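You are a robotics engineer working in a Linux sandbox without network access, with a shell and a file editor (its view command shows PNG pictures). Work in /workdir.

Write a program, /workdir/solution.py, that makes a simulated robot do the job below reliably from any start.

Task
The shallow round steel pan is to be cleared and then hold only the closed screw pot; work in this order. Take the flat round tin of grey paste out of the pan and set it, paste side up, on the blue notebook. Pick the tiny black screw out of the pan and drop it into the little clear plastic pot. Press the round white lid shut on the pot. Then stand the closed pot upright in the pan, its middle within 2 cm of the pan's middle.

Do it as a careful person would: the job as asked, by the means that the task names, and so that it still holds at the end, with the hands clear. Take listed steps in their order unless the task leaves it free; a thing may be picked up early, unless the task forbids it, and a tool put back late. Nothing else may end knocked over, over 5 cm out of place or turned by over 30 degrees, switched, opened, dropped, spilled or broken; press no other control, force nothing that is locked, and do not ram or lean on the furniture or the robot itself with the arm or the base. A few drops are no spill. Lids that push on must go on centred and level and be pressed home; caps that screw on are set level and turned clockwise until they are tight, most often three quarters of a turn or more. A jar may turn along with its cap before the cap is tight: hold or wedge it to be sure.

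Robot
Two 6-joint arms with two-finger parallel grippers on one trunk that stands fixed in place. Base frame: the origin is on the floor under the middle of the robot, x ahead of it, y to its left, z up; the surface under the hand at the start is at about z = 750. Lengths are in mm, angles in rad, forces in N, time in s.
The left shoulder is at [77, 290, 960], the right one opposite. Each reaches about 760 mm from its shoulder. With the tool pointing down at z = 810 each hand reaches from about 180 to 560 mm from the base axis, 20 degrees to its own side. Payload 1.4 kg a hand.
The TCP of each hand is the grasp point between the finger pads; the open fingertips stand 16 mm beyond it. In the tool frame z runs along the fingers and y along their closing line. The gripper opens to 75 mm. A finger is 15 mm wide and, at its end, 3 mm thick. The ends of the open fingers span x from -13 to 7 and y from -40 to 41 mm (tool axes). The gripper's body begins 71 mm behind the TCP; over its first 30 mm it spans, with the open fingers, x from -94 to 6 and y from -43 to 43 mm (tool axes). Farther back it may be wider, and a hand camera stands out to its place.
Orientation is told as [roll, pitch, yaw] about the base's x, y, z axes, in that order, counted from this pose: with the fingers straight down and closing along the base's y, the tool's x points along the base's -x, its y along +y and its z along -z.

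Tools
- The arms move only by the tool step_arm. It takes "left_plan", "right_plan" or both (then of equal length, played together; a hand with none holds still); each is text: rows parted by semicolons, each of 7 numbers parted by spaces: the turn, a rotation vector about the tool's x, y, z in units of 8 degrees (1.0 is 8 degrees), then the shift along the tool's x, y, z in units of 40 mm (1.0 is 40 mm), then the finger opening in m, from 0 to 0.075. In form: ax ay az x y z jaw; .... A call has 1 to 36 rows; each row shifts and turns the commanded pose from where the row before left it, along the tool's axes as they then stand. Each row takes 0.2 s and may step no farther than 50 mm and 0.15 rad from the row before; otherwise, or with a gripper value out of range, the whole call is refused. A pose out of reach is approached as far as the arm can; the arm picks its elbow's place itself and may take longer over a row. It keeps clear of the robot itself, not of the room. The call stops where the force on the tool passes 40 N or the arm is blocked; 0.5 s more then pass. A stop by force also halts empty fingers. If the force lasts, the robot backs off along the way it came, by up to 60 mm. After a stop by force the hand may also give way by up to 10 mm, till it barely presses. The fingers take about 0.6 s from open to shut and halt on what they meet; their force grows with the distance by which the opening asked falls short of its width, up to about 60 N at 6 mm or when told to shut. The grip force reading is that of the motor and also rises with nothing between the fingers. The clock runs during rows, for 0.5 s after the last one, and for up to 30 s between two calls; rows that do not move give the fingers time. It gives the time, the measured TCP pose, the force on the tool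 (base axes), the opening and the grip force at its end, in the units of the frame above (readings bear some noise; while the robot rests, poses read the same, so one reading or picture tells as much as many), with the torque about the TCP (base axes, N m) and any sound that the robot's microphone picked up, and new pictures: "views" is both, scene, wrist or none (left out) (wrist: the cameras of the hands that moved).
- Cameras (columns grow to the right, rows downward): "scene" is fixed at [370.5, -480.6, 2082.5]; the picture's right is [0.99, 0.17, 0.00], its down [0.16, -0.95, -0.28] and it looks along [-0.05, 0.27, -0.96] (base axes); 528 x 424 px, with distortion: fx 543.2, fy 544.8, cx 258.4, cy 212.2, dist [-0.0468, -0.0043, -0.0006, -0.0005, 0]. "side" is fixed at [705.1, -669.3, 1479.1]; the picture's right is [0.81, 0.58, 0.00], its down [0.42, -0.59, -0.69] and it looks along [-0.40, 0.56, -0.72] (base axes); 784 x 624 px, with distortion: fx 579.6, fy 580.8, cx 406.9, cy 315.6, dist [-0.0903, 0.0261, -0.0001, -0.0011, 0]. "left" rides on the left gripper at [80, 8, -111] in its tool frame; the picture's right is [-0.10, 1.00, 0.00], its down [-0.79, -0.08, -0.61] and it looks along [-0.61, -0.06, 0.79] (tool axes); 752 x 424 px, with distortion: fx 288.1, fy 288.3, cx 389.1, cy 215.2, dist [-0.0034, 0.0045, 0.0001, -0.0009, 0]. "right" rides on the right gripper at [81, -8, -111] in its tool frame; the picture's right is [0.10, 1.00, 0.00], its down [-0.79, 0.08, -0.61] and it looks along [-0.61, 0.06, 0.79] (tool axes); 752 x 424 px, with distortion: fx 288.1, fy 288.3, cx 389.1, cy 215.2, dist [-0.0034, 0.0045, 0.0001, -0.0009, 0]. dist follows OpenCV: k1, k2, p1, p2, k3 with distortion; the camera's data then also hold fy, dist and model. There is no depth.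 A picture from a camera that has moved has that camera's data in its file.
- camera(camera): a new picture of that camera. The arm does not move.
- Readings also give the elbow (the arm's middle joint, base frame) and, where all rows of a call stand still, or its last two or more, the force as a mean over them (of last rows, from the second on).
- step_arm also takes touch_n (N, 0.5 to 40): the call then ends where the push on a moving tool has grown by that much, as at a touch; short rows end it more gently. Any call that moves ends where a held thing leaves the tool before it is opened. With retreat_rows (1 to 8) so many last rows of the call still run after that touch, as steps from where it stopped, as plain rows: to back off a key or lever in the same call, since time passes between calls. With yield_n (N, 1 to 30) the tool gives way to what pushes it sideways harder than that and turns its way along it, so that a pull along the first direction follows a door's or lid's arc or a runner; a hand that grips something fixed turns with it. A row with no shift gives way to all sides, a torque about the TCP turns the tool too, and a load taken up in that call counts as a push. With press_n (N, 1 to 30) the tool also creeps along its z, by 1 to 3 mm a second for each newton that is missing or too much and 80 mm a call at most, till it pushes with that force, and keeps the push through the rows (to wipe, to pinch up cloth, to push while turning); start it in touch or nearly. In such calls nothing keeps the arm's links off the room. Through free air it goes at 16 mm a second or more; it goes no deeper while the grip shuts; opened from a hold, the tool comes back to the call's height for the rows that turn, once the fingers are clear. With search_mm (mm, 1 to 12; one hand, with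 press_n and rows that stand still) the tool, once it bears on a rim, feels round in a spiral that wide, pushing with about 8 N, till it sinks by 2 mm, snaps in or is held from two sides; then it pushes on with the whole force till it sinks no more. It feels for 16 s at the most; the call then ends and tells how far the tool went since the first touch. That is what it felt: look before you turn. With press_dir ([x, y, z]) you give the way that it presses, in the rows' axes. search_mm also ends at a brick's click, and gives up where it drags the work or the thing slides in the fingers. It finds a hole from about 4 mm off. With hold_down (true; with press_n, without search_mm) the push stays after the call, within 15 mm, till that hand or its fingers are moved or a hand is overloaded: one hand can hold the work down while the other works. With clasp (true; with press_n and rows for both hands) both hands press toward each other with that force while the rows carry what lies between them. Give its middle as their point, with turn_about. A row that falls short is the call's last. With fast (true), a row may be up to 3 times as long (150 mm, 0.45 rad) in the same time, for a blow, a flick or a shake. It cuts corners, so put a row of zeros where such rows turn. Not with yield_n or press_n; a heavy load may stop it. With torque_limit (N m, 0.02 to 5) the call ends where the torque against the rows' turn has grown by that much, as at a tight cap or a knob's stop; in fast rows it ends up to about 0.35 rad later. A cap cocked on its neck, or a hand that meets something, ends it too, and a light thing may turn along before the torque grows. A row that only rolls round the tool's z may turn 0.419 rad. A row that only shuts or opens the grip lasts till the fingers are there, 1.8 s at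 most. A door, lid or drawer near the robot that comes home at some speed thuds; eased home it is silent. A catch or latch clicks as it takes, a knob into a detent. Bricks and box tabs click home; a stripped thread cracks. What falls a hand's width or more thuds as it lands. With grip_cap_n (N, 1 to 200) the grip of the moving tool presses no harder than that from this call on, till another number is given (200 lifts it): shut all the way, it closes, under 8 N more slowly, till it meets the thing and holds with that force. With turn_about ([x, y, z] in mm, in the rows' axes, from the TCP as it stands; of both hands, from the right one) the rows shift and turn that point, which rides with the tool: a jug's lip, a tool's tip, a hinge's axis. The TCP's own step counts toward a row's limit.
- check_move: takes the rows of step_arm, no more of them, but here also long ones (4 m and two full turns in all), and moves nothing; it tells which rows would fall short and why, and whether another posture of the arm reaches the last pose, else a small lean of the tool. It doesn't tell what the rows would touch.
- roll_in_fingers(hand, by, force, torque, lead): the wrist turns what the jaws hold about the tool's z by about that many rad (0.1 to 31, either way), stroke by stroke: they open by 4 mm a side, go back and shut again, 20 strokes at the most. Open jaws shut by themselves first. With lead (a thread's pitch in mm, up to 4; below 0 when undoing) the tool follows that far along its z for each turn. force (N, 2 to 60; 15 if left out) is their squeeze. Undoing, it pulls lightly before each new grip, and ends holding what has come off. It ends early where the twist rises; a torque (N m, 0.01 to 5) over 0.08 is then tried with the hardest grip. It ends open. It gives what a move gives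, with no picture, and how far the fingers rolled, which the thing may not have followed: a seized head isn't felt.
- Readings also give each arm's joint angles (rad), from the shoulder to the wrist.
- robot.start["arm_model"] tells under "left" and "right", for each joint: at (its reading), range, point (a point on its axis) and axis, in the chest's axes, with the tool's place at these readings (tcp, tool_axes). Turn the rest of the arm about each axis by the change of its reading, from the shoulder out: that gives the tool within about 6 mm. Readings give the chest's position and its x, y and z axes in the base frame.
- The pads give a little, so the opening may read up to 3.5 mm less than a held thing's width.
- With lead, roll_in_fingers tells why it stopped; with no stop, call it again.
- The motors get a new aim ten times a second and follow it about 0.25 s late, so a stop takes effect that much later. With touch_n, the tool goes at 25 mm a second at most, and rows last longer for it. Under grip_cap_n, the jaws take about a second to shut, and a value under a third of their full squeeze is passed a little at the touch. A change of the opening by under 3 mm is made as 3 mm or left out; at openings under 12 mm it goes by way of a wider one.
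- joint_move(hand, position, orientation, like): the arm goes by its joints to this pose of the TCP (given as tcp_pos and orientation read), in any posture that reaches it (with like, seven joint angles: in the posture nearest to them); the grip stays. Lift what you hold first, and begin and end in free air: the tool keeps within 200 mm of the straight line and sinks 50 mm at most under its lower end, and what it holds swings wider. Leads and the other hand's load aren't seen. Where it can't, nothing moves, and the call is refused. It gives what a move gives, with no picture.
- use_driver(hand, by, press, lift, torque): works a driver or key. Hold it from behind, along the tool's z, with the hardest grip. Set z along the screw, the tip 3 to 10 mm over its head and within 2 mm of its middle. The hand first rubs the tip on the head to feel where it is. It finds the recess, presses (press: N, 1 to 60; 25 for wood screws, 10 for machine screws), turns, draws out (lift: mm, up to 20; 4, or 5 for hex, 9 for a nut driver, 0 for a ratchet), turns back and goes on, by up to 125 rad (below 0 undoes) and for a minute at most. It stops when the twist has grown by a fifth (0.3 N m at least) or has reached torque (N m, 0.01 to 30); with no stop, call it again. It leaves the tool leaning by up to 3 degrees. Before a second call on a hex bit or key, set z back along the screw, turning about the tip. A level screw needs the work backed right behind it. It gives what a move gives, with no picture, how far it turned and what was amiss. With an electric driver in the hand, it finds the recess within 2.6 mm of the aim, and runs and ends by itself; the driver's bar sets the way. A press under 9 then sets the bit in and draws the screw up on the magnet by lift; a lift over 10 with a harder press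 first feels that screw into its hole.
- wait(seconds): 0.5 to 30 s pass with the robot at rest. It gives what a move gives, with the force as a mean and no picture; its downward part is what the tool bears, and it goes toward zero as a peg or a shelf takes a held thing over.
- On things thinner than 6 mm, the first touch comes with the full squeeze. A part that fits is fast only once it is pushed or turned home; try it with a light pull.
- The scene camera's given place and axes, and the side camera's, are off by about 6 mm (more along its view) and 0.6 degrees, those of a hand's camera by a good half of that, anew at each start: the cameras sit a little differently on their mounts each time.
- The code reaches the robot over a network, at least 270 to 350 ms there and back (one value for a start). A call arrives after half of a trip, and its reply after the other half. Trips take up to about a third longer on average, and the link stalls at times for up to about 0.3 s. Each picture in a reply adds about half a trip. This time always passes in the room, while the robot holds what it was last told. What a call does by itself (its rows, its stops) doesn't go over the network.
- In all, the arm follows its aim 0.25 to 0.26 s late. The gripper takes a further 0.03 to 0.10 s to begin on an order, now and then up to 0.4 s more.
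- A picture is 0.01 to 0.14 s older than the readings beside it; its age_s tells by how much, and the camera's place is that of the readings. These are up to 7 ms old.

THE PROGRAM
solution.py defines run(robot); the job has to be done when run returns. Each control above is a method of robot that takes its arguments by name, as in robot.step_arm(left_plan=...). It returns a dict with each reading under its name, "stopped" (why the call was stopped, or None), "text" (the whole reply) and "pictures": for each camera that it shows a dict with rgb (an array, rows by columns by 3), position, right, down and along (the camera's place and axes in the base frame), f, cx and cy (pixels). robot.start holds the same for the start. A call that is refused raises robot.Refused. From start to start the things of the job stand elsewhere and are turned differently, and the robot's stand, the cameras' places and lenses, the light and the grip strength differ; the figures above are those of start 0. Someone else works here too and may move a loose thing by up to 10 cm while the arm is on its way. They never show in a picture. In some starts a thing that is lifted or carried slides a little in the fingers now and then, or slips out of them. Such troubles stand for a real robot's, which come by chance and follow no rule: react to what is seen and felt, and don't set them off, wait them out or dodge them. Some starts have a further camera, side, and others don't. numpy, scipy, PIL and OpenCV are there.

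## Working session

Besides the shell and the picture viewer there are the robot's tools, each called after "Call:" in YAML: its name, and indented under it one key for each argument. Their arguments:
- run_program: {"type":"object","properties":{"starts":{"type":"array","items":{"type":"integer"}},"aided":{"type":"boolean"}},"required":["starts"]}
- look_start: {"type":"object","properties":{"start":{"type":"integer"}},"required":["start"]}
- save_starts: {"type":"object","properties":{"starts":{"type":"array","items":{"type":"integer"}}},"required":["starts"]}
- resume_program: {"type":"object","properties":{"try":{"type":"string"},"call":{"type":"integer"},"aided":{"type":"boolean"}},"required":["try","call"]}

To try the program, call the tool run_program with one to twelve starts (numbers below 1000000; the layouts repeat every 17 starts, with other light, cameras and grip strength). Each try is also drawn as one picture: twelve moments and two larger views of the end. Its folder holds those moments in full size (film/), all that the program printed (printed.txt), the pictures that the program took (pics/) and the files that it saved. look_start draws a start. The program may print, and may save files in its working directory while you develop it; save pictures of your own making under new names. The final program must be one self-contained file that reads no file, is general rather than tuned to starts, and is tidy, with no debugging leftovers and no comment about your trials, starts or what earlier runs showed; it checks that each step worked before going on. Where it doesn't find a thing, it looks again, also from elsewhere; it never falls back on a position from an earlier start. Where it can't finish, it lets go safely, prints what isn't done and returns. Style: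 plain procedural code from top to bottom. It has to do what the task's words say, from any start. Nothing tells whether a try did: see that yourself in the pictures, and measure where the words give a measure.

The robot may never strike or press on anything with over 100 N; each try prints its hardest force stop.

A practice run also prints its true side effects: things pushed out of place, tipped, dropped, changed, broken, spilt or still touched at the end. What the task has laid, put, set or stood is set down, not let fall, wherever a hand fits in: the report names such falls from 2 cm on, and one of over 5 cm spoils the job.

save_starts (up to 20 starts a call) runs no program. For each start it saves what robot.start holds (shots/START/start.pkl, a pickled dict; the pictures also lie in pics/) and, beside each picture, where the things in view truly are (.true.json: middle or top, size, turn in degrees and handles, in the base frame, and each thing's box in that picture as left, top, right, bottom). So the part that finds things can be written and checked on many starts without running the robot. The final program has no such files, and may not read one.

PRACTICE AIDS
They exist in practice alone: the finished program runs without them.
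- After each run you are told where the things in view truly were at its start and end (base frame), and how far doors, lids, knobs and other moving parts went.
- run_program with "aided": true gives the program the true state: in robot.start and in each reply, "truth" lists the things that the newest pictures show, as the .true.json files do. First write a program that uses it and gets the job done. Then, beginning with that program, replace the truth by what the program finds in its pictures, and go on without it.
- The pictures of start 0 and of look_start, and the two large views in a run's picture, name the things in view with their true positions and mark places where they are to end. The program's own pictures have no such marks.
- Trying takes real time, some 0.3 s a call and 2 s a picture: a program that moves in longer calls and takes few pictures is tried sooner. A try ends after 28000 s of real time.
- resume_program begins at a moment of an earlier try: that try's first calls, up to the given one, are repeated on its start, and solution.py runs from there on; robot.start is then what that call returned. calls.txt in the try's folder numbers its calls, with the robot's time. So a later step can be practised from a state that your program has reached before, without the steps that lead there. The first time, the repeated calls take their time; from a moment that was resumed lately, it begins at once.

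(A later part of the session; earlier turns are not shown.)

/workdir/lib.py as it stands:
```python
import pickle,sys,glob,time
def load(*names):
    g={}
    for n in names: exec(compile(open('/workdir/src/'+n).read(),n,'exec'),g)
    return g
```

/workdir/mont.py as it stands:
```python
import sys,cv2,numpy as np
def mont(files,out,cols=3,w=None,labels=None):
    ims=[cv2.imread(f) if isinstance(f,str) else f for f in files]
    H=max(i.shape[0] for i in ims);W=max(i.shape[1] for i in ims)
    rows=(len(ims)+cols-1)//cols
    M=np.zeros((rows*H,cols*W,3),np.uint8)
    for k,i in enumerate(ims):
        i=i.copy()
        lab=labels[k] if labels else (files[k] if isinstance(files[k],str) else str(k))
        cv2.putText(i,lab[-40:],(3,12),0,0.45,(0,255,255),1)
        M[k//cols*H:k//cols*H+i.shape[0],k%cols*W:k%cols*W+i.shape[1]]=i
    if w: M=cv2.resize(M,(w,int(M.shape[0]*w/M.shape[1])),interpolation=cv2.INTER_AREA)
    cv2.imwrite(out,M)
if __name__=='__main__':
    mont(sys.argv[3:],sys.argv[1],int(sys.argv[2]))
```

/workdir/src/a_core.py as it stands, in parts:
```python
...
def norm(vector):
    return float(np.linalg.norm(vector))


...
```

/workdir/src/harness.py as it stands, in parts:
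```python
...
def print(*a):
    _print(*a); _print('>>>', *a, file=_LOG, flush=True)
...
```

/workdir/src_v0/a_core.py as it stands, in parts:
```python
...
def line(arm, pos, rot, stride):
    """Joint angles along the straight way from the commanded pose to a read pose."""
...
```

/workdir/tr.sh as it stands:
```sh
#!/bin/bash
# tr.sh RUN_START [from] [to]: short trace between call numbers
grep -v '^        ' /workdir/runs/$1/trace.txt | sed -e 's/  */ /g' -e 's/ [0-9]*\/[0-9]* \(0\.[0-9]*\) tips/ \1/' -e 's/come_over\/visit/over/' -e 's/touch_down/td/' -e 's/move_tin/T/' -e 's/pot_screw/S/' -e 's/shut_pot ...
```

```bash
cd /workdir && ./tr.sh 015_start20 1 118; echo; sed -n '/S\/\|pot_screw\/come_over/,$p' runs/015_start105/trace.txt | head -24 | cut -c1-160
```

```text
 5 r T/sweep 0.80 [ 437.6 -158.4 906.7] l7 g74.9 | tin[400, 3, 766]/0 book[337, -263, 756]/0 screw[400, 38, 762]/0 pot[485, 252, 761]/3 pan[400, 20, 766]/0 lid[320, 140, 
 7 r T/sweep 0.80 [ 331.2 -151.3 884.8] l12 g74.9 |
 9 r T/take/over 0.89 [414.6 1.5 819.8] l3 g55.1 |
 11 r T/take/visit 0.95 [416.2 6.7 789.1] l3 g55.1 |
 13 r T/take/settle 0.96 [416. 4.4 777. ] l2 g55.1 |
 15 r T/take/td 0.96 [416.3 5. 760.5] l2 g55.1 |
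 17 r T/take/close_on 0.96 [416.8 5. 760.4] l2 g40.9 | tin[401, 3, 766]/0
 21 r T/over 0.79 [ 365.3 -254.4 791.6] l2 g40.9 | tin[351, -254, 797]/0
 23 r T/set_down/settle 0.74 [ 349.3 -266.9 772.2] l2 g40.9 | tin[335, -267, 778]/0
 25 r T/set_down/td 0.79 [ 350.9 -265.6 763. ] l2 g40.9 | tin[336, -266, 769]/1
 30 r T/visit 0.81 [ 351.9 -266. 819.5] l2 g54.1 | tin[336, -266, 769]/0
 34 l S/sweep 0.74 [441.7 168.7 909.2] l9 g74.9 |
 36 l S/sweep 0.82 [327.4 155.1 883.6] l12 g74.9 |
 38 l S/find_screw/lookouts/visit 0.88 [411.6 29.6 809.4] l2 g22.1 |
 41 l S/find_screw/lookouts/visit 0.88 [439.3 2.5 821.2] l6 g22.1 |
 43 l S/visit 0.91 [415.4 40.2 820.2] l3 g22.1 |
 45 l S/visit 0.92 [416.1 40.2 781.7] l3 g22.1 |
 47 l S/settle 0.92 [416.4 39.4 769. ] l3 g22.1 |
 49 l S/td 0.93 [416.3 39.6 760.2] l2 g22.1 |
 51 l S/close_on 0.93 [416. 38.9 760.2] l3 g4.0 | screw[399, 37, 762]/2
 55 l S/over 0.90 [525.3 237.2 794.1] l3 g4.0 | screw[506, 234, 796]/2
 57 l S/over 0.94 [518.6 253.3 794. ] l3 g4.0 | screw[499, 250, 796]/2
 59 l S/settle 0.94 [500.3 255.6 771.8] l3 g4.0 | screw[481, 252, 774]/2
 61 l S/settle 0.96 [504. 255.1 773.2] l3 g4.0 | screw[485, 252, 776]/2
 66 l S/find_screw/lookouts/visit 0.93 [502.3 255.2 818.2] l3 g16.8 | screw[476, 253, 756]/177
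 68 l S/find_screw/lookouts/visit 0.95 [532.7 252.5 820.4] l3 g16.8 |
 70 l L/take/over 0.88 [337. 157.3 820.2] l3 g49.8 |
 72 l L/take/visit 0.87 [336.3 145.3 774.7] l3 g49.8 |
 74 l L/take/settle 0.88 [336. 143.9 761.9] l2 g49.8 |
 76 l L/take/td 0.87 [337.1 143.3 750. ] l2 g49.8 |
 78 l L/take/close_on 0.88 [337.2 142.6 749.9] l2 g36.0 |
 82 l L/over 0.96 [524.5 238.8 793. ] l2 g36.0 | lid[505, 236, 797]/0
 84 l L/seat_lid/settle 0.96 [500.8 254.1 777.1] l2 g36.0 | lid[481, 251, 781]/1
 86 l L/seat_lid/settle 0.96 [502.2 255.3 777.7] l2 g36.0 | lid[482, 252, 782]/1
 88 l L/seat_lid/settle 0.96 [505.7 255.4 772.1] l3 g36.0 | lid[486, 252, 776]/1
 90 l L/seat_lid/settle 0.97 [503. 255.8 771.6] l2 g36.0 | lid[483, 252, 776]/1
 92 l L/seat_lid/settle 0.97 [505. 255.2 771.4] l3 g36.0 | lid[485, 252, 776]/1
 94 l L/seat_lid/settle 0.97 [503.3 255.6 771.3] l2 g36.0 | lid[484, 252, 776]/1
 96 l L/seat_lid/settle 0.97 [504.3 255.4 771.7] l3 g36.0 | lid[485, 252, 776]/1
 98 l L/seat_lid 0.97 [504.6 255.2 770.2] l3 g36.0 | screw[476, 253, 756]/176 pot[484, 252, 761]/4 lid[485, 252, 775]/1
100 l L/seat_lid 0.97 [504.6 255.2 770.1] l3 g36.0 | screw[476, 253, 756]/175 pot[484, 252, 762]/5 lid[485, 252, 774]/1
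 press 12 [508.7 254.8 765.1] [-0.1, 0.2, 11.3]
102 l L/seat_lid 0.97 [508.5 255.1 766.5] l4 g36.0 | screw[489, 252, 756]/62 pot[489, 252, 761]/0 lid[489, 252, 771]/0
 press 12 [509.4 254.8 765.8] [0.8, -0.1, 13.5]
>>> [call 104 t=281.8] heard: snap
 press 18 [510. 255. 764.1] [-2.2, 0.7, 19.6]
107 l L 0.96 [504.4 256.5 802.8] l2 g36.0 | screw[484, 253, 792]/60 pot[484, 253, 797]/1 lid[485, 253, 807]/1
111 l P/over 0.91 [433.8 29.2 812.2] l3 g36.0 | screw[416, 29, 801]/60 pot[416, 28, 806]/2 lid[416, 28, 816]/2
113 l P/set_down/settle 0.93 [413.7 27.1 779.7] l1 g36.0 | screw[396, 26, 769]/59 pot[396, 26, 774]/2 lid[397, 26, 784]/2
115 l P/set_down/settle 0.93 [415.2 22.6 782.6] l2 g36.0 | screw[398, 22, 772]/60 pot[398, 22, 777]/1 lid[398, 21, 787]/1
117 l P/set_down/td 0.94 [417.3 21.1 776.9] l3 g36.0 | screw[400, 20, 766]/61 pot[400, 20, 771]/1 lid[400, 20, 781]/1

 77 l pot_screw/come_over/visit                  UNPLACED 100/179 0.87 tips [508.2 232.8 793.3] lean 3 gap 3.8 | screw[510, 246, 797]/1
        pan 12 foot 750 -> [376.7 -11.6] r56.50 s0.00
        pan 130 foot 750 -> [479.5 -50.8] r56.06 s0.25
        pot 12 foot 750 -> [481.6 239.6] r16.16 s0.99
 79 l pot_screw/come_over/visit                  UNPLACED 101/192 0.87 tips [494.6 236.7 791.4] lean 3 gap 3.6 | screw[496, 249, 795]/1
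        pan 12 foot 750 -> [397.7  12.4] r56.50 s0.11
        pan 130 foot 750 -> [479.7 -52.6] r56.92 s0.26
        pot 12 foot 750 -> [481.  239.8] r16.13 s0.98
 81 l pot_screw/come_over/visit                  UNPLACED 99/188 0.86 tips [496.2 238.6 793.1] lean 3 gap 3.6 | screw[498, 251, 797]/1
        pan 12 foot 750 -> [398.7  11.4] r56.50 s0.02
        pan 130 foot 750 -> [480.6 -51.5] r55.64 s0.25
        pot 12 foot 750 -> [481.  239.9] r16.12 s0.99
 83 l pot_screw/come_over/visit                  UNPLACED 98/203 0.87 tips [498.1 237.7 793.9] lean 3 gap 3.8 | screw[500, 250, 798]/1
        pan 12 foot 750 -> [400.7  10.4] r56.50 s0.02
        pan 130 foot 750 -> [477.9 -49.7] r55.61 s0.24
        pot 12 foot 750 -> [480.8 239.9] r16.12 s0.99
 85 l pot_screw/come_over/visit                  UNPLACED 109/195 0.87 tips [495.5 237.8 792. ] lean 3 gap 3.8 | screw[497, 250, 796]/1
        pan 12 foot 750 -> [401.2  10.7] r57.05 s0.05
        pan 130 foot 750 -> [479.5 -48.6] r55.36 s0.27
        pot 12 foot 750 -> [481.  240.3] r16.13 s0.99
>>> While dropping the screw into the pot: the hand does not get over the pot.
 88 l free_hand/visit                            162/178 0.91 tips [388.7  18.1 791.7] lean 3 gap 3.8 | screw[399, 38, 793]/1
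 90 l free_hand/set_down/settle                  148/159 0.92 tips [387.   19.5 767.7] lean 2 gap 3.8 | screw[398, 39, 769]/1
 92 l free_hand/set_down/touch_down              130/142 0.93 tips [387.4  19.1 760.8] lean 2 gap 3.8 | screw[398, 39, 762]/1
```

```bash
cd /workdir && python3 - <<'EOF'
import pickle,cv2,numpy as np
from mont import mont
ims=[];labs=[]
for s in (20,106,107,108,109):
    start,log,views=pickle.load(open('runs/015_start%d/log.pkl'%s,'rb'))
    vs=[v for v in views if v['tag'].startswith('stand_pot/visit')][:1]+[v for v in views if v['tag'].startswith('stand_pot/take/come_over/look')][1:2]
    for v in vs:
        ims.append(cv2.resize(log[v['call']][2]['pictures'][v['hand']]['rgb'][20:270,240:540,::-1],None,fx=1.3,fy=1.3)); labs.append('%d %d'%(s,v['call']+1))
mont(ims,'v/a.png',4,labels=labs)
EOF
for s in 20 106 107 108 109; do grep -A6 'stand_pot/visit' runs/015_start$s/trace.txt | head -5 | cut -c1-170; done
```

```text
122 l stand_pot/visit                            185/195 0.93 tips [413.8  22.7 820.3] lean 2 gap 49.2 | pot[400, 20, 771]/0 lid[400, 20, 781]/0
        shut pot 12 foot 760 -> [416.7  21.8] r18.49 s0.44
>>> While standing the pot in the pan: the pot does not stand in the middle of the pan.
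124 l stand_pot/take/come_over/visit             175/187 0.94 tips [416.6  23.  817.9] lean 3 gap 49.2 |
        shut pot 12 foot 760 -> [419.   14.3] r19.35 s0.43
116 l stand_pot/visit                            155/175 0.92 tips [446.7  26.4 814.7] lean 8 gap 49.0 | screw[447, 20, 766]/61 pot[449, 21, 771]/0 lid[449, 20, 781]/0
        shut pot 12 foot 760 -> [445.7  25.5] r18.15 s0.50
>>> While standing the pot in the pan: the pot does not stand in the middle of the pan.
119 l stand_pot/take/come_over/visit             155/175 0.92 tips [447.1  26.  819.3] lean 9 gap 49.0 |
        shut pot 12 foot 760 -> [445.7  25.6] r18.16 s0.52
141 l stand_pot/visit                            168/192 0.86 tips [487.   55.  817.7] lean 7 gap 49.0 | screw[508, 65, 766]/61 pot[499, 67, 771]/0 lid[499, 67, 781]/0
        shut pot 12 foot 760 -> [491.   56.8] r18.06 s0.52
>>> While standing the pot in the pan: the pot does not stand in the middle of the pan.
143 l stand_pot/take/come_over/visit             167/191 0.88 tips [490.3  59.1 814.8] lean 8 gap 49.0 |
        shut pot 12 foot 760 -> [491.   56.9] r18.12 s0.51
111 l stand_pot/visit                            142/156 0.85 tips [495.9  30.5 812.1] lean 14 gap 48.9 | pot[499, 21, 771]/0 lid[499, 20, 781]/0
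        shut pot 12 foot 760 -> [496.6  27.3] r18.12 s0.52
>>> While standing the pot in the pan: the pot does not stand in the middle of the pan.
114 l stand_pot/take/come_over/visit             141/153 0.85 tips [494.8  28.3 820.3] lean 15 gap 48.9 |
        shut pot 12 foot 760 -> [496.6  27.3] r18.16 s0.49
111 l stand_pot/visit                            199/222 0.85 tips [443.5  73.6 820.8] lean 2 gap 48.8 | pot[449, 71, 771]/0 lid[450, 71, 781]/0
        shut pot 12 foot 760 -> [447.3  62. ] r17.76 s0.41
>>> While standing the pot in the pan: the pot does not stand in the middle of the pan.
113 l stand_pot/take/come_over/visit             198/221 0.87 tips [442.4  73.  819.6] lean 3 gap 48.8 |
        shut pot 12 foot 760 -> [444.1  73.4] r18.42 s0.45
```

View /workdir/v/a.png

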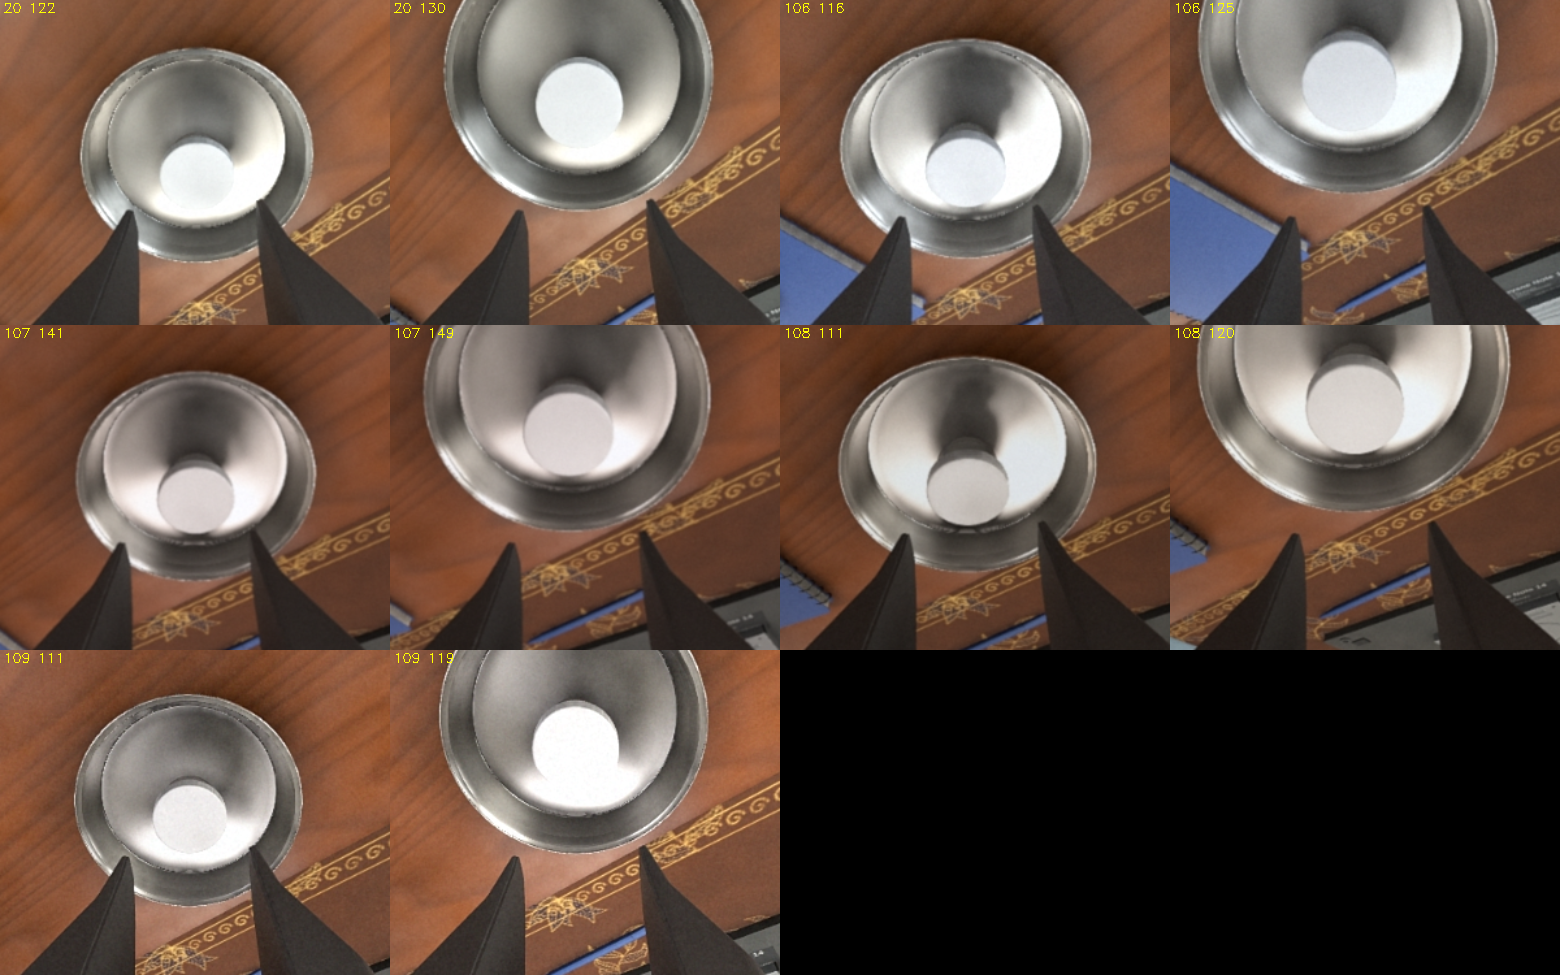

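```bash
cd /workdir && cat > v/dbg2.py <<'EOF'
import sys; sys.path.insert(0,'/workdir')
import pickle,numpy as np,cv2
from lib import load
G=load('a_core.py','b_see.py')
start,log,views=pickle.load(open('/workdir/runs/%s/log.pkl'%sys.argv[1],'rb'))
arms={h:G['new_arm'](start,h) for h in ('left','right')}
table={'scales':[]}
sc=[r for n,k,r in log if n=='camera' and k['camera']=='scene'][0]
scene=table['scene']=G['new_view'](sc['pictures']['scene']); G['read_table'](scene); G['add_to_map'](table,scene)
class R:
    def camera(s,camera): return s.r
rob=R(); keep={}
fv=G['fit_view']
def fit(view,m,g,r):
    a=fv(view,m,g,r); keep['m']=m; keep['v']=dict(view); return a
G['fit_view']=fit
def show(p): return cv2.cvtColor(cv2.resize(np.clip(128+p*900,0,255).astype(np.uint8)[150:520,560:1060],None,fx=1.5,fy=1.5),cv2.COLOR_GRAY2BGR)
for v in views:
    arm=arms[v['hand']]; rob.r=log[v['call']][2]; arm['gap']=v['gap']; arm['mount']=v['mount']
    if v['call']+1==int(sys.argv[2]):
        known=table['sum']/np.maximum(table['weight'],1e-9)
        G['look'](rob,table,arm); w=keep['v']; p,wt=G['grain'](w); im=show(p)
        local,places,pins=keep['m']; ray=local@w['axes'].T; ray*=((750-w['centre'][2])/ray[:,2])[:,None]; hit=(w['centre']+ray)[:,:2]
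        for h,q,pin in zip(hit,places,pins):
            a=((h[1]+540-560)*1.5,(h[0]-170-150)*1.5); d=(q-h)*10; ok=np.linalg.norm(pin@(h-q))<1.2
            cv2.line(im,(int(a[0]),int(a[1])),(int(a[0]+d[1]),int(a[1]+d[0])),(0,200,0) if ok else (0,0,255),2)
        cv2.imwrite('/workdir/v/a.png',np.hstack([show(known),im]))
        break
    w=G['look'](rob,table,arm); print(v['call']+1,w['agree'],end=' | ')
EOF
python3 v/dbg2.py 015_start105 77; ./tr.sh 015_start105 30 76
```

```text
5 171/303 0.62 | 7 183/240 0.63 | 9 162/299 0.67 | 11 144/235 0.68 | 14 190/284 0.71 | 16 282/351 0.80 | 18 215/324 0.76 | 20 274/358 0.79 | 23 348/395 0.85 | 25 382/417 0.89 | 27 135/152 0.79 | 29 134/151 0.88 | 31 138/152 0.90 | 33 143/149 0.92 | 35 124/140 0.90 | 38 136/142 0.92 | 40 157/164 0.93 | 44 135/163 0.75 | 46 135/160 0.66 | 48 130/154 0.67 | 53 191/213 0.73 | 57 192/340 0.82 | 59 309/373 0.84 | 61 113/142 0.83 | 63 128/145 0.85 | 65 162/178 0.86 | 67 136/149 0.88 | 69 129/141 0.89 | 71 114/127 0.90 | 73 126/138 0.91 |  31 r T/take/settle 0.90 [390.1 -14.6 780. ] l3 g55.0 |
 33 r T/take/settle 0.92 [389.4 -16. 777.8] l2 g55.0 |
 35 r T/take/td 0.90 [391.4 -13.5 762.9] l3 g55.0 |
 38 r T/take/td 0.92 [389.6 -14. 760.4] l2 g55.0 |
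 40 r T/take/close_on 0.93 [391.1 -13.9 760.3] l2 g41.0 | tin[401, 3, 766]/0
 44 r T/over 0.75 [ 346. -294.6 790.7] l2 g41.0 | tin[356, -275, 796]/0
 46 r T/set_down/settle 0.66 [ 326.6 -285.8 772.2] l2 g41.0 | tin[336, -266, 778]/1
 48 r T/set_down/td 0.67 [ 328.2 -283.5 763.6] l2 g41.0 | tin[338, -264, 769]/0
 53 r T/visit 0.73 [ 326. -283.3 820.1] l2 g54.0 |
 57 l S/sweep UNPLACED 0.82 [419.1 158.8 904.8] l8 g75.0 |
 59 l S/sweep 0.84 [329.1 147.6 888.4] l12 g75.0 |
 61 l S/find_screw/lookouts/visit 0.83 [390.7 0.1 816.9] l2 g22.3 |
 63 l S/find_screw/lookouts/visit 0.85 [408.7 -17.5 816.7] l2 g22.3 |
 65 l S/visit 0.86 [389.6 18. 821.6] l4 g22.3 |
 67 l S/visit 0.88 [388.5 17.6 781. ] l3 g22.3 |
 69 l S/settle 0.89 [388.6 17.6 768.9] l3 g22.3 |
 71 l S/td 0.90 [389.3 18. 760.7] l3 g22.3 |
 73 l S/close_on 0.91 [388.9 18.3 760.7] l2 g3.8 | screw[400, 38, 762]/1
```

View /workdir/v/a.png

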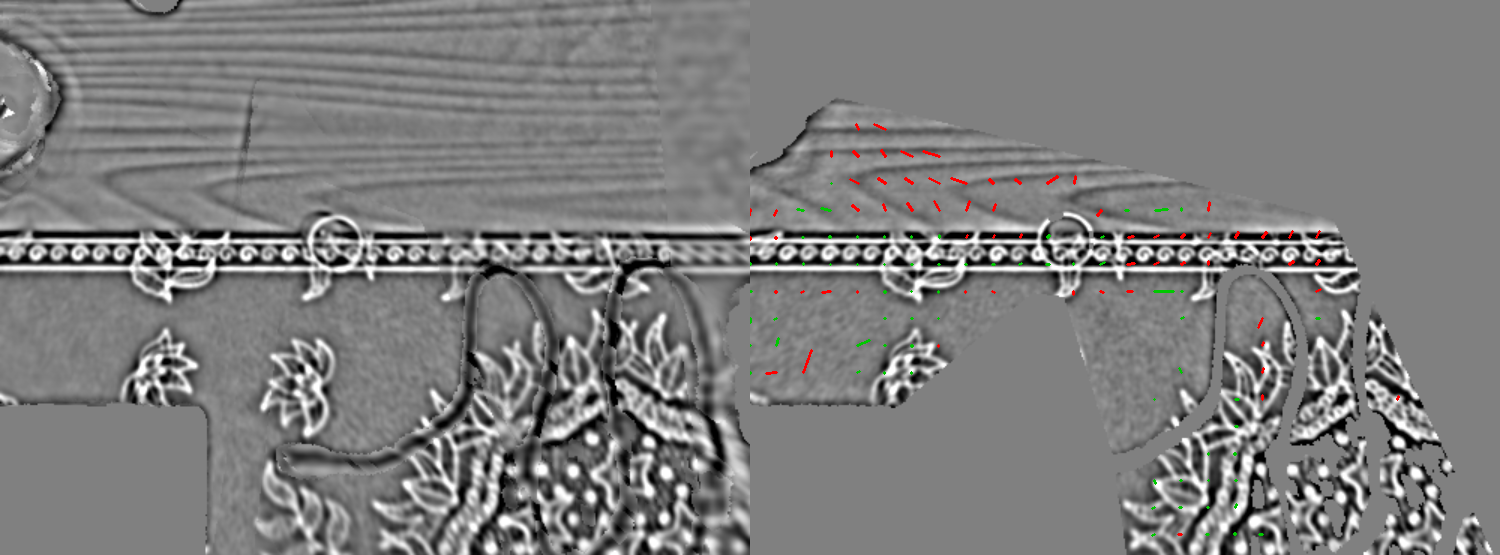

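```bash
cd /workdir && cat src/a_core.py
```

```text
"""Clear the steel pan, shut the screw into its pot and stand the pot in the pan.

The motor readings are centimetres and degrees away from the true pose of a hand, so every hand
picture is placed on a map of the table top by the grain of the wood and the pattern of the cloth.
The things and the fingertips are measured in those pictures. Lengths are in mm.
"""
import cv2
import numpy as np

TABLE = 750.0
MAP_X, MAP_Y = (170, 780), (-540, 640)
UP = np.array([0.0, 0.0, 1.0])
TOOL_DOWN = np.diag([-1.0, 1.0, -1.0])
JOINTS = [0, 1, 3, 4, 5, 6]
SIDE = {"left": 1, "right": -1}
TIP, CORNER = 17.0, 6.0  # the fingers end this far beyond the TCP, and this far to each side of it
FRICTION = np.array([0.005, 0.016, -0.010, 0.007, 0.007, 0.007])  # play of each joint, rad


class Trouble(Exception):
    """A step could not be done."""


# ---------------------------------------------------------------- geometry

def turn(vector):
    return cv2.Rodrigues(np.asarray(vector, float))[0]


def turn_of(matrix):
    return cv2.Rodrigues(np.asarray(matrix, float))[0].ravel()


def norm(vector):
    return float(np.linalg.norm(vector))


def rotation_of(roll, pitch, yaw):
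    return turn([0, 0, yaw]) @ turn([0, pitch, 0]) @ turn([roll, 0, 0]) @ TOOL_DOWN


def attitude(heading, lean):
    """Tool axes for a heading and a forward lean in degrees; the closing line stays level."""
    return rotation_of(0.0, -np.radians(lean), np.radians(heading))


def point(xy, z):
    return np.array([xy[0], xy[1], z], float)


# ---------------------------------------------------------------- arm model

def new_arm(start, hand):
    model = start["arm_model"][hand]
    chest, origin = turn(turn_of(np.array(start["chest axes"]).T)), np.array(start["chest position"])
    axes = np.array(model["axis"])[JOINTS] @ chest.T
    limits = np.array(model["range"])[JOINTS] + [0.04, -0.04]
    limits[2, 0] = 0.4  # never a stretched elbow
    arm = {"hand": hand, "at": np.array(model["at"])[JOINTS], "limits": limits,
           "points": np.array(model["point"])[JOINTS] @ chest.T + origin,
           "axes": axes / np.linalg.norm(axes, axis=1)[:, None],
           "tcp": chest @ model["tcp"] + origin,
           "tool": turn(turn_of(chest @ np.array(model["tool_axes"]).T)),
           "bias": np.zeros(6), "sense": np.zeros(6), "jaw": 75.0, "mount": np.zeros(3), "error": (np.zeros(3), np.zeros(3)),
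           "placed": False, "ready": False, "parked": False, "adrift": False, "snapped": False, "load": None}
    take_reading(arm, start)
    (pos, rot), arm["aim"] = arm["read"], arm["q"]
    view = new_view(start["pictures"][hand])
    arm["camera"] = (rot.T @ (view["centre"] - pos), rot.T @ view["axes"])
    return arm


def forward(arm, q):
    """Position, axes and Jacobian of the tool at the joint angles q."""
    rot, shift, points, axes = np.eye(3), np.zeros(3), [], []
    for origin, axis, angle in zip(arm["points"], arm["axes"], q - arm["at"]):
        points.append(rot @ origin + shift)
        axes.append(rot @ axis)
        step = turn(axis * angle)
        shift, rot = shift + rot @ (origin - step @ origin), rot @ step
    pos, axes = rot @ arm["tcp"] + shift, np.array(axes)
    return pos, rot @ arm["tool"], np.vstack([np.cross(axes, pos - points).T, axes.T])


def inverse(arm, pos, rot, q, slack=0.0):
    """Joint angles nearest to a pose, and how far they miss it; the lean gives way first."""
    low, high = arm["limits"][:, 0] + slack, arm["limits"][:, 1] - slack
    weight = np.array([1, 1, 1, 60, 60, 60.0])
    for _ in range(40):
        here, axes, jacobian = forward(arm, q)
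        miss = weight * np.r_[pos - here, turn_of(rot @ axes.T)]
        jacobian = jacobian * weight[:, None]
        for _ in range(3):
            step = np.linalg.solve(jacobian.T @ jacobian + 30 * np.eye(6), jacobian.T @ miss)
            barred = ((q <= low) & (step < 0)) | ((q >= high) & (step > 0))
            if not barred.any():
                break
            jacobian[:, barred] = 0
        q = np.clip(q + step * min(1.0, 0.3 / max(np.abs(step).max(), 1e-9)), low, high)
        if np.abs(step).max() < 2e-5:
            break
    return q, norm(miss)


def take_reading(arm, reply):
    hand = arm["hand"]
    arm["read"] = (np.array(reply[hand + "_tcp_pos"]), rotation_of(*reply[hand + "_orientation"]))
    arm["q"] = inverse(arm, *arm["read"], np.array(reply[hand + "_joint angles"])[JOINTS], -0.3)[0]
    arm["gap"] = reply[hand + "_finger_gap"]
    arm["snapped"] |= any(sound in str(reply.get("heard")) for sound in ("snap", "click"))


def swing(arm, pos):
    """Axes of the upright plane in which the arm reaches for pos."""
    out = pos - arm["points"][0]
    return turn([0, 0, np.arctan2(out[1], out[0])])


def to_true(arm, pos, rot):
    """Where the hand truly is at a read pose, by the error that its last picture showed."""
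    plane = swing(arm, pos)
    return pos + plane @ arm["error"][0], turn(plane @ arm["error"][1]) @ rot


def to_read(arm, pos, rot):
    plane = swing(arm, pos - swing(arm, pos) @ arm["error"][0])
    return pos - plane @ arm["error"][0], turn(-plane @ arm["error"][1]) @ rot


def pose(arm):
    return to_true(arm, *arm["read"])


def tip_offset(rot):
    """From the TCP to the middle between the fingertips, at the height of their lowest corner."""
    return rot[:, 2] * TIP - UP * CORNER * abs(rot[2, 0])


def tips(arm):
    pos, rot = pose(arm)
    return pos + tip_offset(rot)


# ---------------------------------------------------------------- motion

def row(before, after, jaw):
    spin = np.degrees(turn_of(before[1].T @ after[1])) / 8
    shift = before[1].T @ (after[0] - before[0]) / 40
    return " ".join("%.5f" % v for v in (*spin, *shift, jaw / 1000))


def play(robot, arm, aims, **options):
    """Lead the arm through a list of joint aims."""
    steps = [arm["aim"]]
    for aim in aims:
        (here, axes, _), (pos, rot, _) = forward(arm, steps[-1]), forward(arm, aim)
        parts = 1 + int(max(norm(pos - here) / 44, norm(turn_of(rot @ axes.T)) / 0.13))
        arm["sense"] = np.where(np.abs(aim - steps[-1]) > 1e-4, np.sign(aim - steps[-1]), arm["sense"])
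        steps += list(np.linspace(steps[-1], aim, parts + 1)[1:])
    for first in range(0, len(steps) - 1, 36):
        part = steps[first:first + 37]
        poses = [forward(arm, q)[:2] for q in part]
        rows = [row(before, after, arm["jaw"]) for before, after in zip(poses, poses[1:])]
        reply = robot.step_arm(**{arm["hand"] + "_plan": "; ".join(rows)}, views="none", **options)
        take_reading(arm, reply)
        stopped = reply["stopped"] or ("out of reach" if "out of reach" in reply["text"] else None)
        arm["adrift"] |= bool(stopped) or "press_n" in options
        arm["aim"] = arm["q"] + arm["bias"] if arm["adrift"] else part[-1]
        if stopped:
            raise Trouble("the %s arm stopped: %s" % (arm["hand"], stopped))


def way_to(arm, tip, rot, stride):
    """Joint angles along the straight way that takes the fingertips to a true place."""
    here, axes = arm["read"]
    pos, rot = to_read(arm, np.asarray(tip, float) - tip_offset(rot), rot)
    spin = turn_of(rot @ axes.T)
    count = int(np.ceil(max(norm(pos - here) / stride, norm(spin) / 0.08, 3)))
    way = [arm["q"]]
    for share in np.arange(1, count + 1) / count:
        way.append(inverse(arm, here + share * (pos - here), turn(share * spin) @ axes, way[-1])[0])
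    return np.array(way)


def led(arm, way):
    """Aims for a way, in which each moving joint is led by as much as its friction holds it back."""
    leads = arm["bias"] + np.abs(FRICTION) * 0.8 * np.tanh(np.diff(way, axis=0) / 0.0005)
    take_up = np.linspace(arm["aim"], way[0] + leads[0], 4)[1:]
    return [*take_up, *(way[1:] + leads), way[-1] + leads[-1]]


def move(robot, arm, tip, rot, stride=25.0):
    """Take the fingertips straight to a place."""
    play(robot, arm, led(arm, way_to(arm, tip, rot, stride)))


def move_exactly(robot, arm, tip, rot, stride=25.0):
    """Move, then let a dying to and fro shake off the friction; what is left over is sag."""
    way = way_to(arm, tip, rot, stride)
    middle = way[-1] + arm["bias"]
    shaking = [middle + FRICTION * (2 - k / 4) * (-1) ** k for k in range(8) for _ in range(2)]
    play(robot, arm, led(arm, way) + shaking + [middle])
    if arm["adrift"]:
        arm["aim"], arm["adrift"] = arm["q"] + arm["bias"], False
    else:
        arm["bias"] = np.clip(arm["bias"] + 0.6 * (way[-1] - arm["q"]), -0.05, 0.05)


def tip_jacobian(arm):
    jacobian = forward(arm, arm["q"])[2]
    return np.vstack([jacobian[:3] + np.cross(jacobian[3:].T, tip_offset(pose(arm)[1])).T, jacobian[3:]])


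def inch(robot, arm, tip, rot):
    """A short slow move with as few of the heavy joints as will do, for they stick the most."""
    axes, lever = pose(arm)[1], tip_jacobian(arm) * np.repeat([1, 12], 3)[:, None]
    miss = np.r_[tip - tips(arm), 12 * turn_of(rot @ axes.T)]
    for joints in ([3, 4], [1, 3, 4], [0, 1, 3, 4, 5], [0, 1, 2, 3, 4, 5]):
        need = np.zeros(6)
        need[joints] = np.linalg.lstsq(lever[:, joints], miss, rcond=None)[0]
        left = miss - lever @ need
        if abs(left[2]) < 0.9 and norm(left[3:]) < 12 * np.radians(2.0):
            break
    play(robot, arm, led(arm, np.linspace(arm["q"], arm["q"] + need, 4 + int(norm(miss[:3]) / 3))))


def nudge(robot, arm, shift):
    """Shift the fingertips sideways by the wrist alone, rather too little than too much."""
    need = np.zeros(6)
    need[3:5] = np.linalg.solve(tip_jacobian(arm)[:2, 3:5], shift[:2])
    need[np.abs(need) < 0.0012] = 0
    turning_back = need * arm["sense"] < 0
    play(robot, arm, np.linspace(arm["aim"], arm["aim"] + 0.8 * need + 0.004 * np.sign(need) * turning_back, 5)[1:])


def grip(robot, arm, jaw, **options):
    arm["jaw"] = jaw
    play(robot, arm, [arm["aim"]] * 4, **options)


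# ---------------------------------------------------------------- cameras

def new_view(picture):
    return {"rgb": picture["rgb"], "centre": np.array(picture["position"], float),
            "axes": turn(turn_of(np.array([picture["right"], picture["down"], picture["along"]]).T)),
            "lens": np.array([[picture["f"], 0, picture["cx"]],
                              [0, picture.get("fy", picture["f"]), picture["cy"]], [0, 0, 1.0]]),
            "dist": np.array(picture.get("dist", np.zeros(5)), float),
            "free": np.ones(picture["rgb"].shape[:2], np.uint8)}


def project(view, points):
    """Pixels of points; those behind the camera or far to its side land outside the picture."""
    local = ((np.asarray(points) - view["centre"]) @ view["axes"]).astype(np.float32)
    depth = np.maximum(local[..., 2], 1e-3)
    x, y = local[..., 0] / depth, local[..., 1] / depth
    k1, k2, p1, p2, k3 = view["dist"].tolist()
    r2 = np.minimum(x * x + y * y, 3.0)
    bend = 1 + r2 * (k1 + r2 * (k2 + r2 * k3))
    x, y = np.clip(x, -9, 9), np.clip(y, -9, 9)
    (fx, _, cx), (_, fy, cy) = view["lens"][:2].tolist()
    return np.stack([fx * (x * bend + 2 * p1 * x * y + p2 * (r2 + 2 * x * x)) + cx,
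                     fy * (y * bend + 2 * p2 * x * y + p1 * (r2 + 2 * y * y)) + cy], -1)


def rays(view, pixels):
    flat = cv2.undistortPoints(np.asarray(pixels, float).reshape(-1, 1, 2), view["lens"], view["dist"])
    return np.c_[flat.reshape(-1, 2), np.ones(len(flat))] @ view["axes"].T


def sample(image, pixels):
    return cv2.remap(image, pixels[..., 0], pixels[..., 1], cv2.INTER_LINEAR)


def level_grid(xs, ys, z):
    x, y = np.meshgrid(xs, ys, indexing="ij")
    return np.stack([x, y, np.full(x.shape, z)], -1)


def blur(image, sigma, mask=None):
    if mask is None:
        return cv2.GaussianBlur(image, (0, 0), sigma)
    return blur(image * mask, sigma) / np.maximum(blur(mask, sigma), 1e-3)


def hide(view, points):
    cv2.fillConvexPoly(view["free"], cv2.convexHull(project(view, points).astype(np.int32)), 0)


def hide_gripper(view, arm):
    """Mark the parts of a hand picture that the gripper itself fills."""
    pos, rot = arm["read"]
    finger = np.array([(9, -2, 19), (9, 5, 19), (-8, -2, 18), (12, 25, -45), (12, 28, -70), (12, 9, -92),
                       (12, -2, -92), (-60, -2, -55)]) + [0, arm["gap"] / 2, 0]
    body = np.array([(x, y, z) for y in (-38, 38) for x, z in ((18, -69), (22, -105))])
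    for shape in (finger, finger * [1, -1, 1], body):
        hide(view, (shape + arm["mount"]) @ rot.T + pos)


# ---------------------------------------------------------------- map of the table top

def read_table(view):
    """Add to a view which of its pixels show bare wood or cloth, and their brightness."""
    red, green, blue = cv2.split(blur(view["rgb"].astype(np.float32), 1.2))
    bare = (red > 1.12 * blue + 4) & (red > 1.02 * green) & (view["free"] > 0)
    bare &= red > 0.45 * (np.median(red[bare]) if bare.any() else 255)
    view["bare"] = cv2.erode(bare.astype(np.uint8), np.ones((5, 5), np.uint8), borderValue=0)
    view["light"] = blur(np.log(view["rgb"][..., :2].sum(2, dtype=np.float32) + 20), 0.7)


def grain(view, cell=1.0, border=0):
    """The pattern of the table top as seen from above, and how much each place of it counts."""
    grid = level_grid(*(np.arange(low - border, high + border, cell) for low, high in (MAP_X, MAP_Y)), TABLE)
    pixels = project(view, grid)
    depth = (grid - view["centre"]) @ view["axes"][:, 2]
    coarse = (depth ** 2 / view["lens"][0, 0] / (view["centre"][2] - TABLE)).astype(np.float32)
    mask = ((sample(view["bare"], pixels) > 0) & (coarse < 3.5)).astype(np.float32)
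    light = sample(view["light"], pixels)
    return (blur(light, 1.0, mask) - blur(light, 4.0, mask)) * mask, mask / np.maximum(coarse, 0.8) ** 4


def add_to_map(table, view):
    pattern, weight = grain(view)
    table["sum"] = table.get("sum", 0) + pattern * weight
    table["weight"] = table.get("weight", 0) + weight


def match_patches(table, view, reach, half=16, stride=18):
    """Rays of the view, the places of the map that they meet and how well each place is pinned."""
    pattern, weight = grain(view)
    known = table["sum"] / np.maximum(table["weight"], 1e-9)
    cover = cv2.blur(((weight > 0) & (table["weight"] > 0)).astype(np.float32), (2 * half + 1,) * 2)
    edge, found = half + reach, []
    for i in range(edge, pattern.shape[0] - edge, stride):
        for j in range(edge, pattern.shape[1] - edge, stride):
            if cover[i, j] < 0.85 or weight[i, j] == 0:
                continue
            score = cv2.matchTemplate(known[i - edge:i + edge + 1, j - edge:j + edge + 1],
                                      pattern[i - half:i + half + 1, j - half:j + half + 1], cv2.TM_CCOEFF_NORMED)
            a, b = np.unravel_index(score.argmax(), score.shape)
            if score[a, b] < 0.5 or min(a, b) == 0 or max(a, b) == 2 * reach:
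                continue
            s = score[a - 1:a + 2, b - 1:b + 2].astype(float)
            twist = (s[2, 2] + s[0, 0] - s[0, 2] - s[2, 0]) / 4
            sharp, ways = np.linalg.eigh([[2 * s[1, 1] - s[2, 1] - s[0, 1], -twist],
                                          [-twist, 2 * s[1, 1] - s[1, 2] - s[1, 0]]])
            sharp = np.maximum(sharp, 0)
            fine = ways @ np.clip(ways.T @ [s[2, 1] - s[0, 1], s[1, 2] - s[1, 0]] / 2 / (sharp + 1e-3), -1, 1)
            pin = (ways * np.sqrt(np.maximum(sharp - 0.1 * sharp[1], 0) * 25 / (1.05 - s[1, 1]))).T
            seen = np.array([MAP_X[0] + i, MAP_Y[0] + j])
            found.append(np.r_[(point(seen, TABLE) - view["centre"]) @ view["axes"],
                               seen + [a - reach, b - reach] + fine, pin.ravel() * min(weight[i, j], 1) ** 0.25])
    found = np.array(found).reshape(-1, 9)
    return found[:, :3], found[:, 3:5], found[:, 5:].reshape(-1, 2, 2)


def fit_view(view, matches, guess, reach):
    """Move the camera till its rays meet their places. Returns how many of them do."""
    local, places, pins = matches
    for step in range(12):
        ray = local @ view["axes"].T
        ray *= ((TABLE - view["centre"][2]) / ray[:, 2])[:, None]
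        miss = np.einsum("nij,nj->ni", pins, (view["centre"] + ray)[:, :2] - places)
        slide = np.zeros((len(ray), 2, 3))
        slide[:, 0, 0] = slide[:, 1, 1] = 1
        slide[:, :, 2] = -ray[:, :2] / ray[:, 2:]
        size = np.linalg.norm(miss, axis=1)
        trust = 1 / (1 + (size / max(1.5, 2 * reach * 0.7 ** step)) ** 2)
        jacobian = (pins @ np.concatenate([slide, np.cross(ray[:, None], slide)], 2) * trust[:, None, None]).reshape(-1, 6)
        stiff = np.repeat([1 / 6.0, 1 / 0.02], 3) ** 2
        off = np.r_[view["centre"] - guess[0], turn_of(view["axes"] @ guess[1].T)]
        change = np.linalg.solve(jacobian.T @ jacobian + np.diag(stiff),
                                 -jacobian.T @ (miss * trust[:, None]).ravel() - stiff * off)
        view["centre"], view["axes"] = view["centre"] + change[:3], turn(change[3:]) @ view["axes"]
    return int((size < 1.2).sum())


def place_roughly(table, view, pivot):
    """Try every likely lean and shift of the camera against the overhead picture."""
    known, best = np.tanh(12 * grain(table["scene"], 4.0, 40)[0]), (-1.0,)
    centre, axes = view["centre"], view["axes"]
    for spin in np.radians(np.mgrid[-9:10:3, -9:10:3, -6:7:3].reshape(3, -1).T):
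        view["centre"], view["axes"] = pivot + turn(spin) @ (centre - pivot), turn(spin) @ axes
        seen = np.tanh(12 * grain(view, 4.0)[0])
        score = cv2.matchTemplate(known, seen, cv2.TM_CCORR) / max(norm(seen), 1.0)
        if score.max() > best[0]:
            shift = 4.0 * np.array(np.unravel_index(score.argmax(), score.shape)) - 40
            best = (score.max(), view["centre"] + point(shift, 0), view["axes"])
    view["centre"], view["axes"] = best[1:]


def likeness(table, view):
    """How well the whole of a view agrees with the map, up to 1; the cloth's pattern repeats in places."""
    pattern, weight = grain(view)
    both = (weight > 0) & (table["weight"] > 0)
    seen, known = np.tanh(25 * pattern[both]), np.tanh(25 * table["sum"][both] / table["weight"][both])
    return float(seen @ known / max(norm(seen) * norm(known), 1e-9))


def look(robot, table, arm):
    """A hand picture with the camera's true place; it also renews the arm's error."""
    view = new_view(robot.camera(camera=arm["hand"])["pictures"][arm["hand"]])
    offset, aim = arm["camera"]
    rot = view["axes"] @ aim.T
    pos = view["centre"] - rot @ offset
    arm["read"], offset = (pos, rot), (offset - arm["mount"]) * np.median(table["scales"] or [1.0])
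    hide_gripper(view, arm)
    read_table(view)
    true_pos, true_rot = pose(arm)
    expected = (true_pos + true_rot @ offset, true_rot @ aim)
    for rough in (False, True) if arm["placed"] else (True,):
        view["centre"], view["axes"] = expected
        if rough:
            place_roughly(table, view, true_pos)
        for reach in (26, 8, 4):
            matches = match_patches(table, view, reach)
            agree = fit_view(view, matches, (view["centre"], view["axes"]), reach)
        view["placed"] = agree >= max(35, 0.6 * len(matches[0])) and likeness(table, view) > 0.46
        view["agree"] = "%d/%d %.2f" % (agree, len(matches[0]), likeness(table, view))
        if view["placed"]:
            plane, true_rot = swing(arm, pos), view["axes"] @ aim.T
            arm["error"] = (plane.T @ (view["centre"] - true_rot @ offset - pos), plane.T @ turn_of(true_rot @ rot.T))
            arm["placed"] = True
            add_to_map(table, view)
            return view
    view["centre"], view["axes"] = expected
    return view
```

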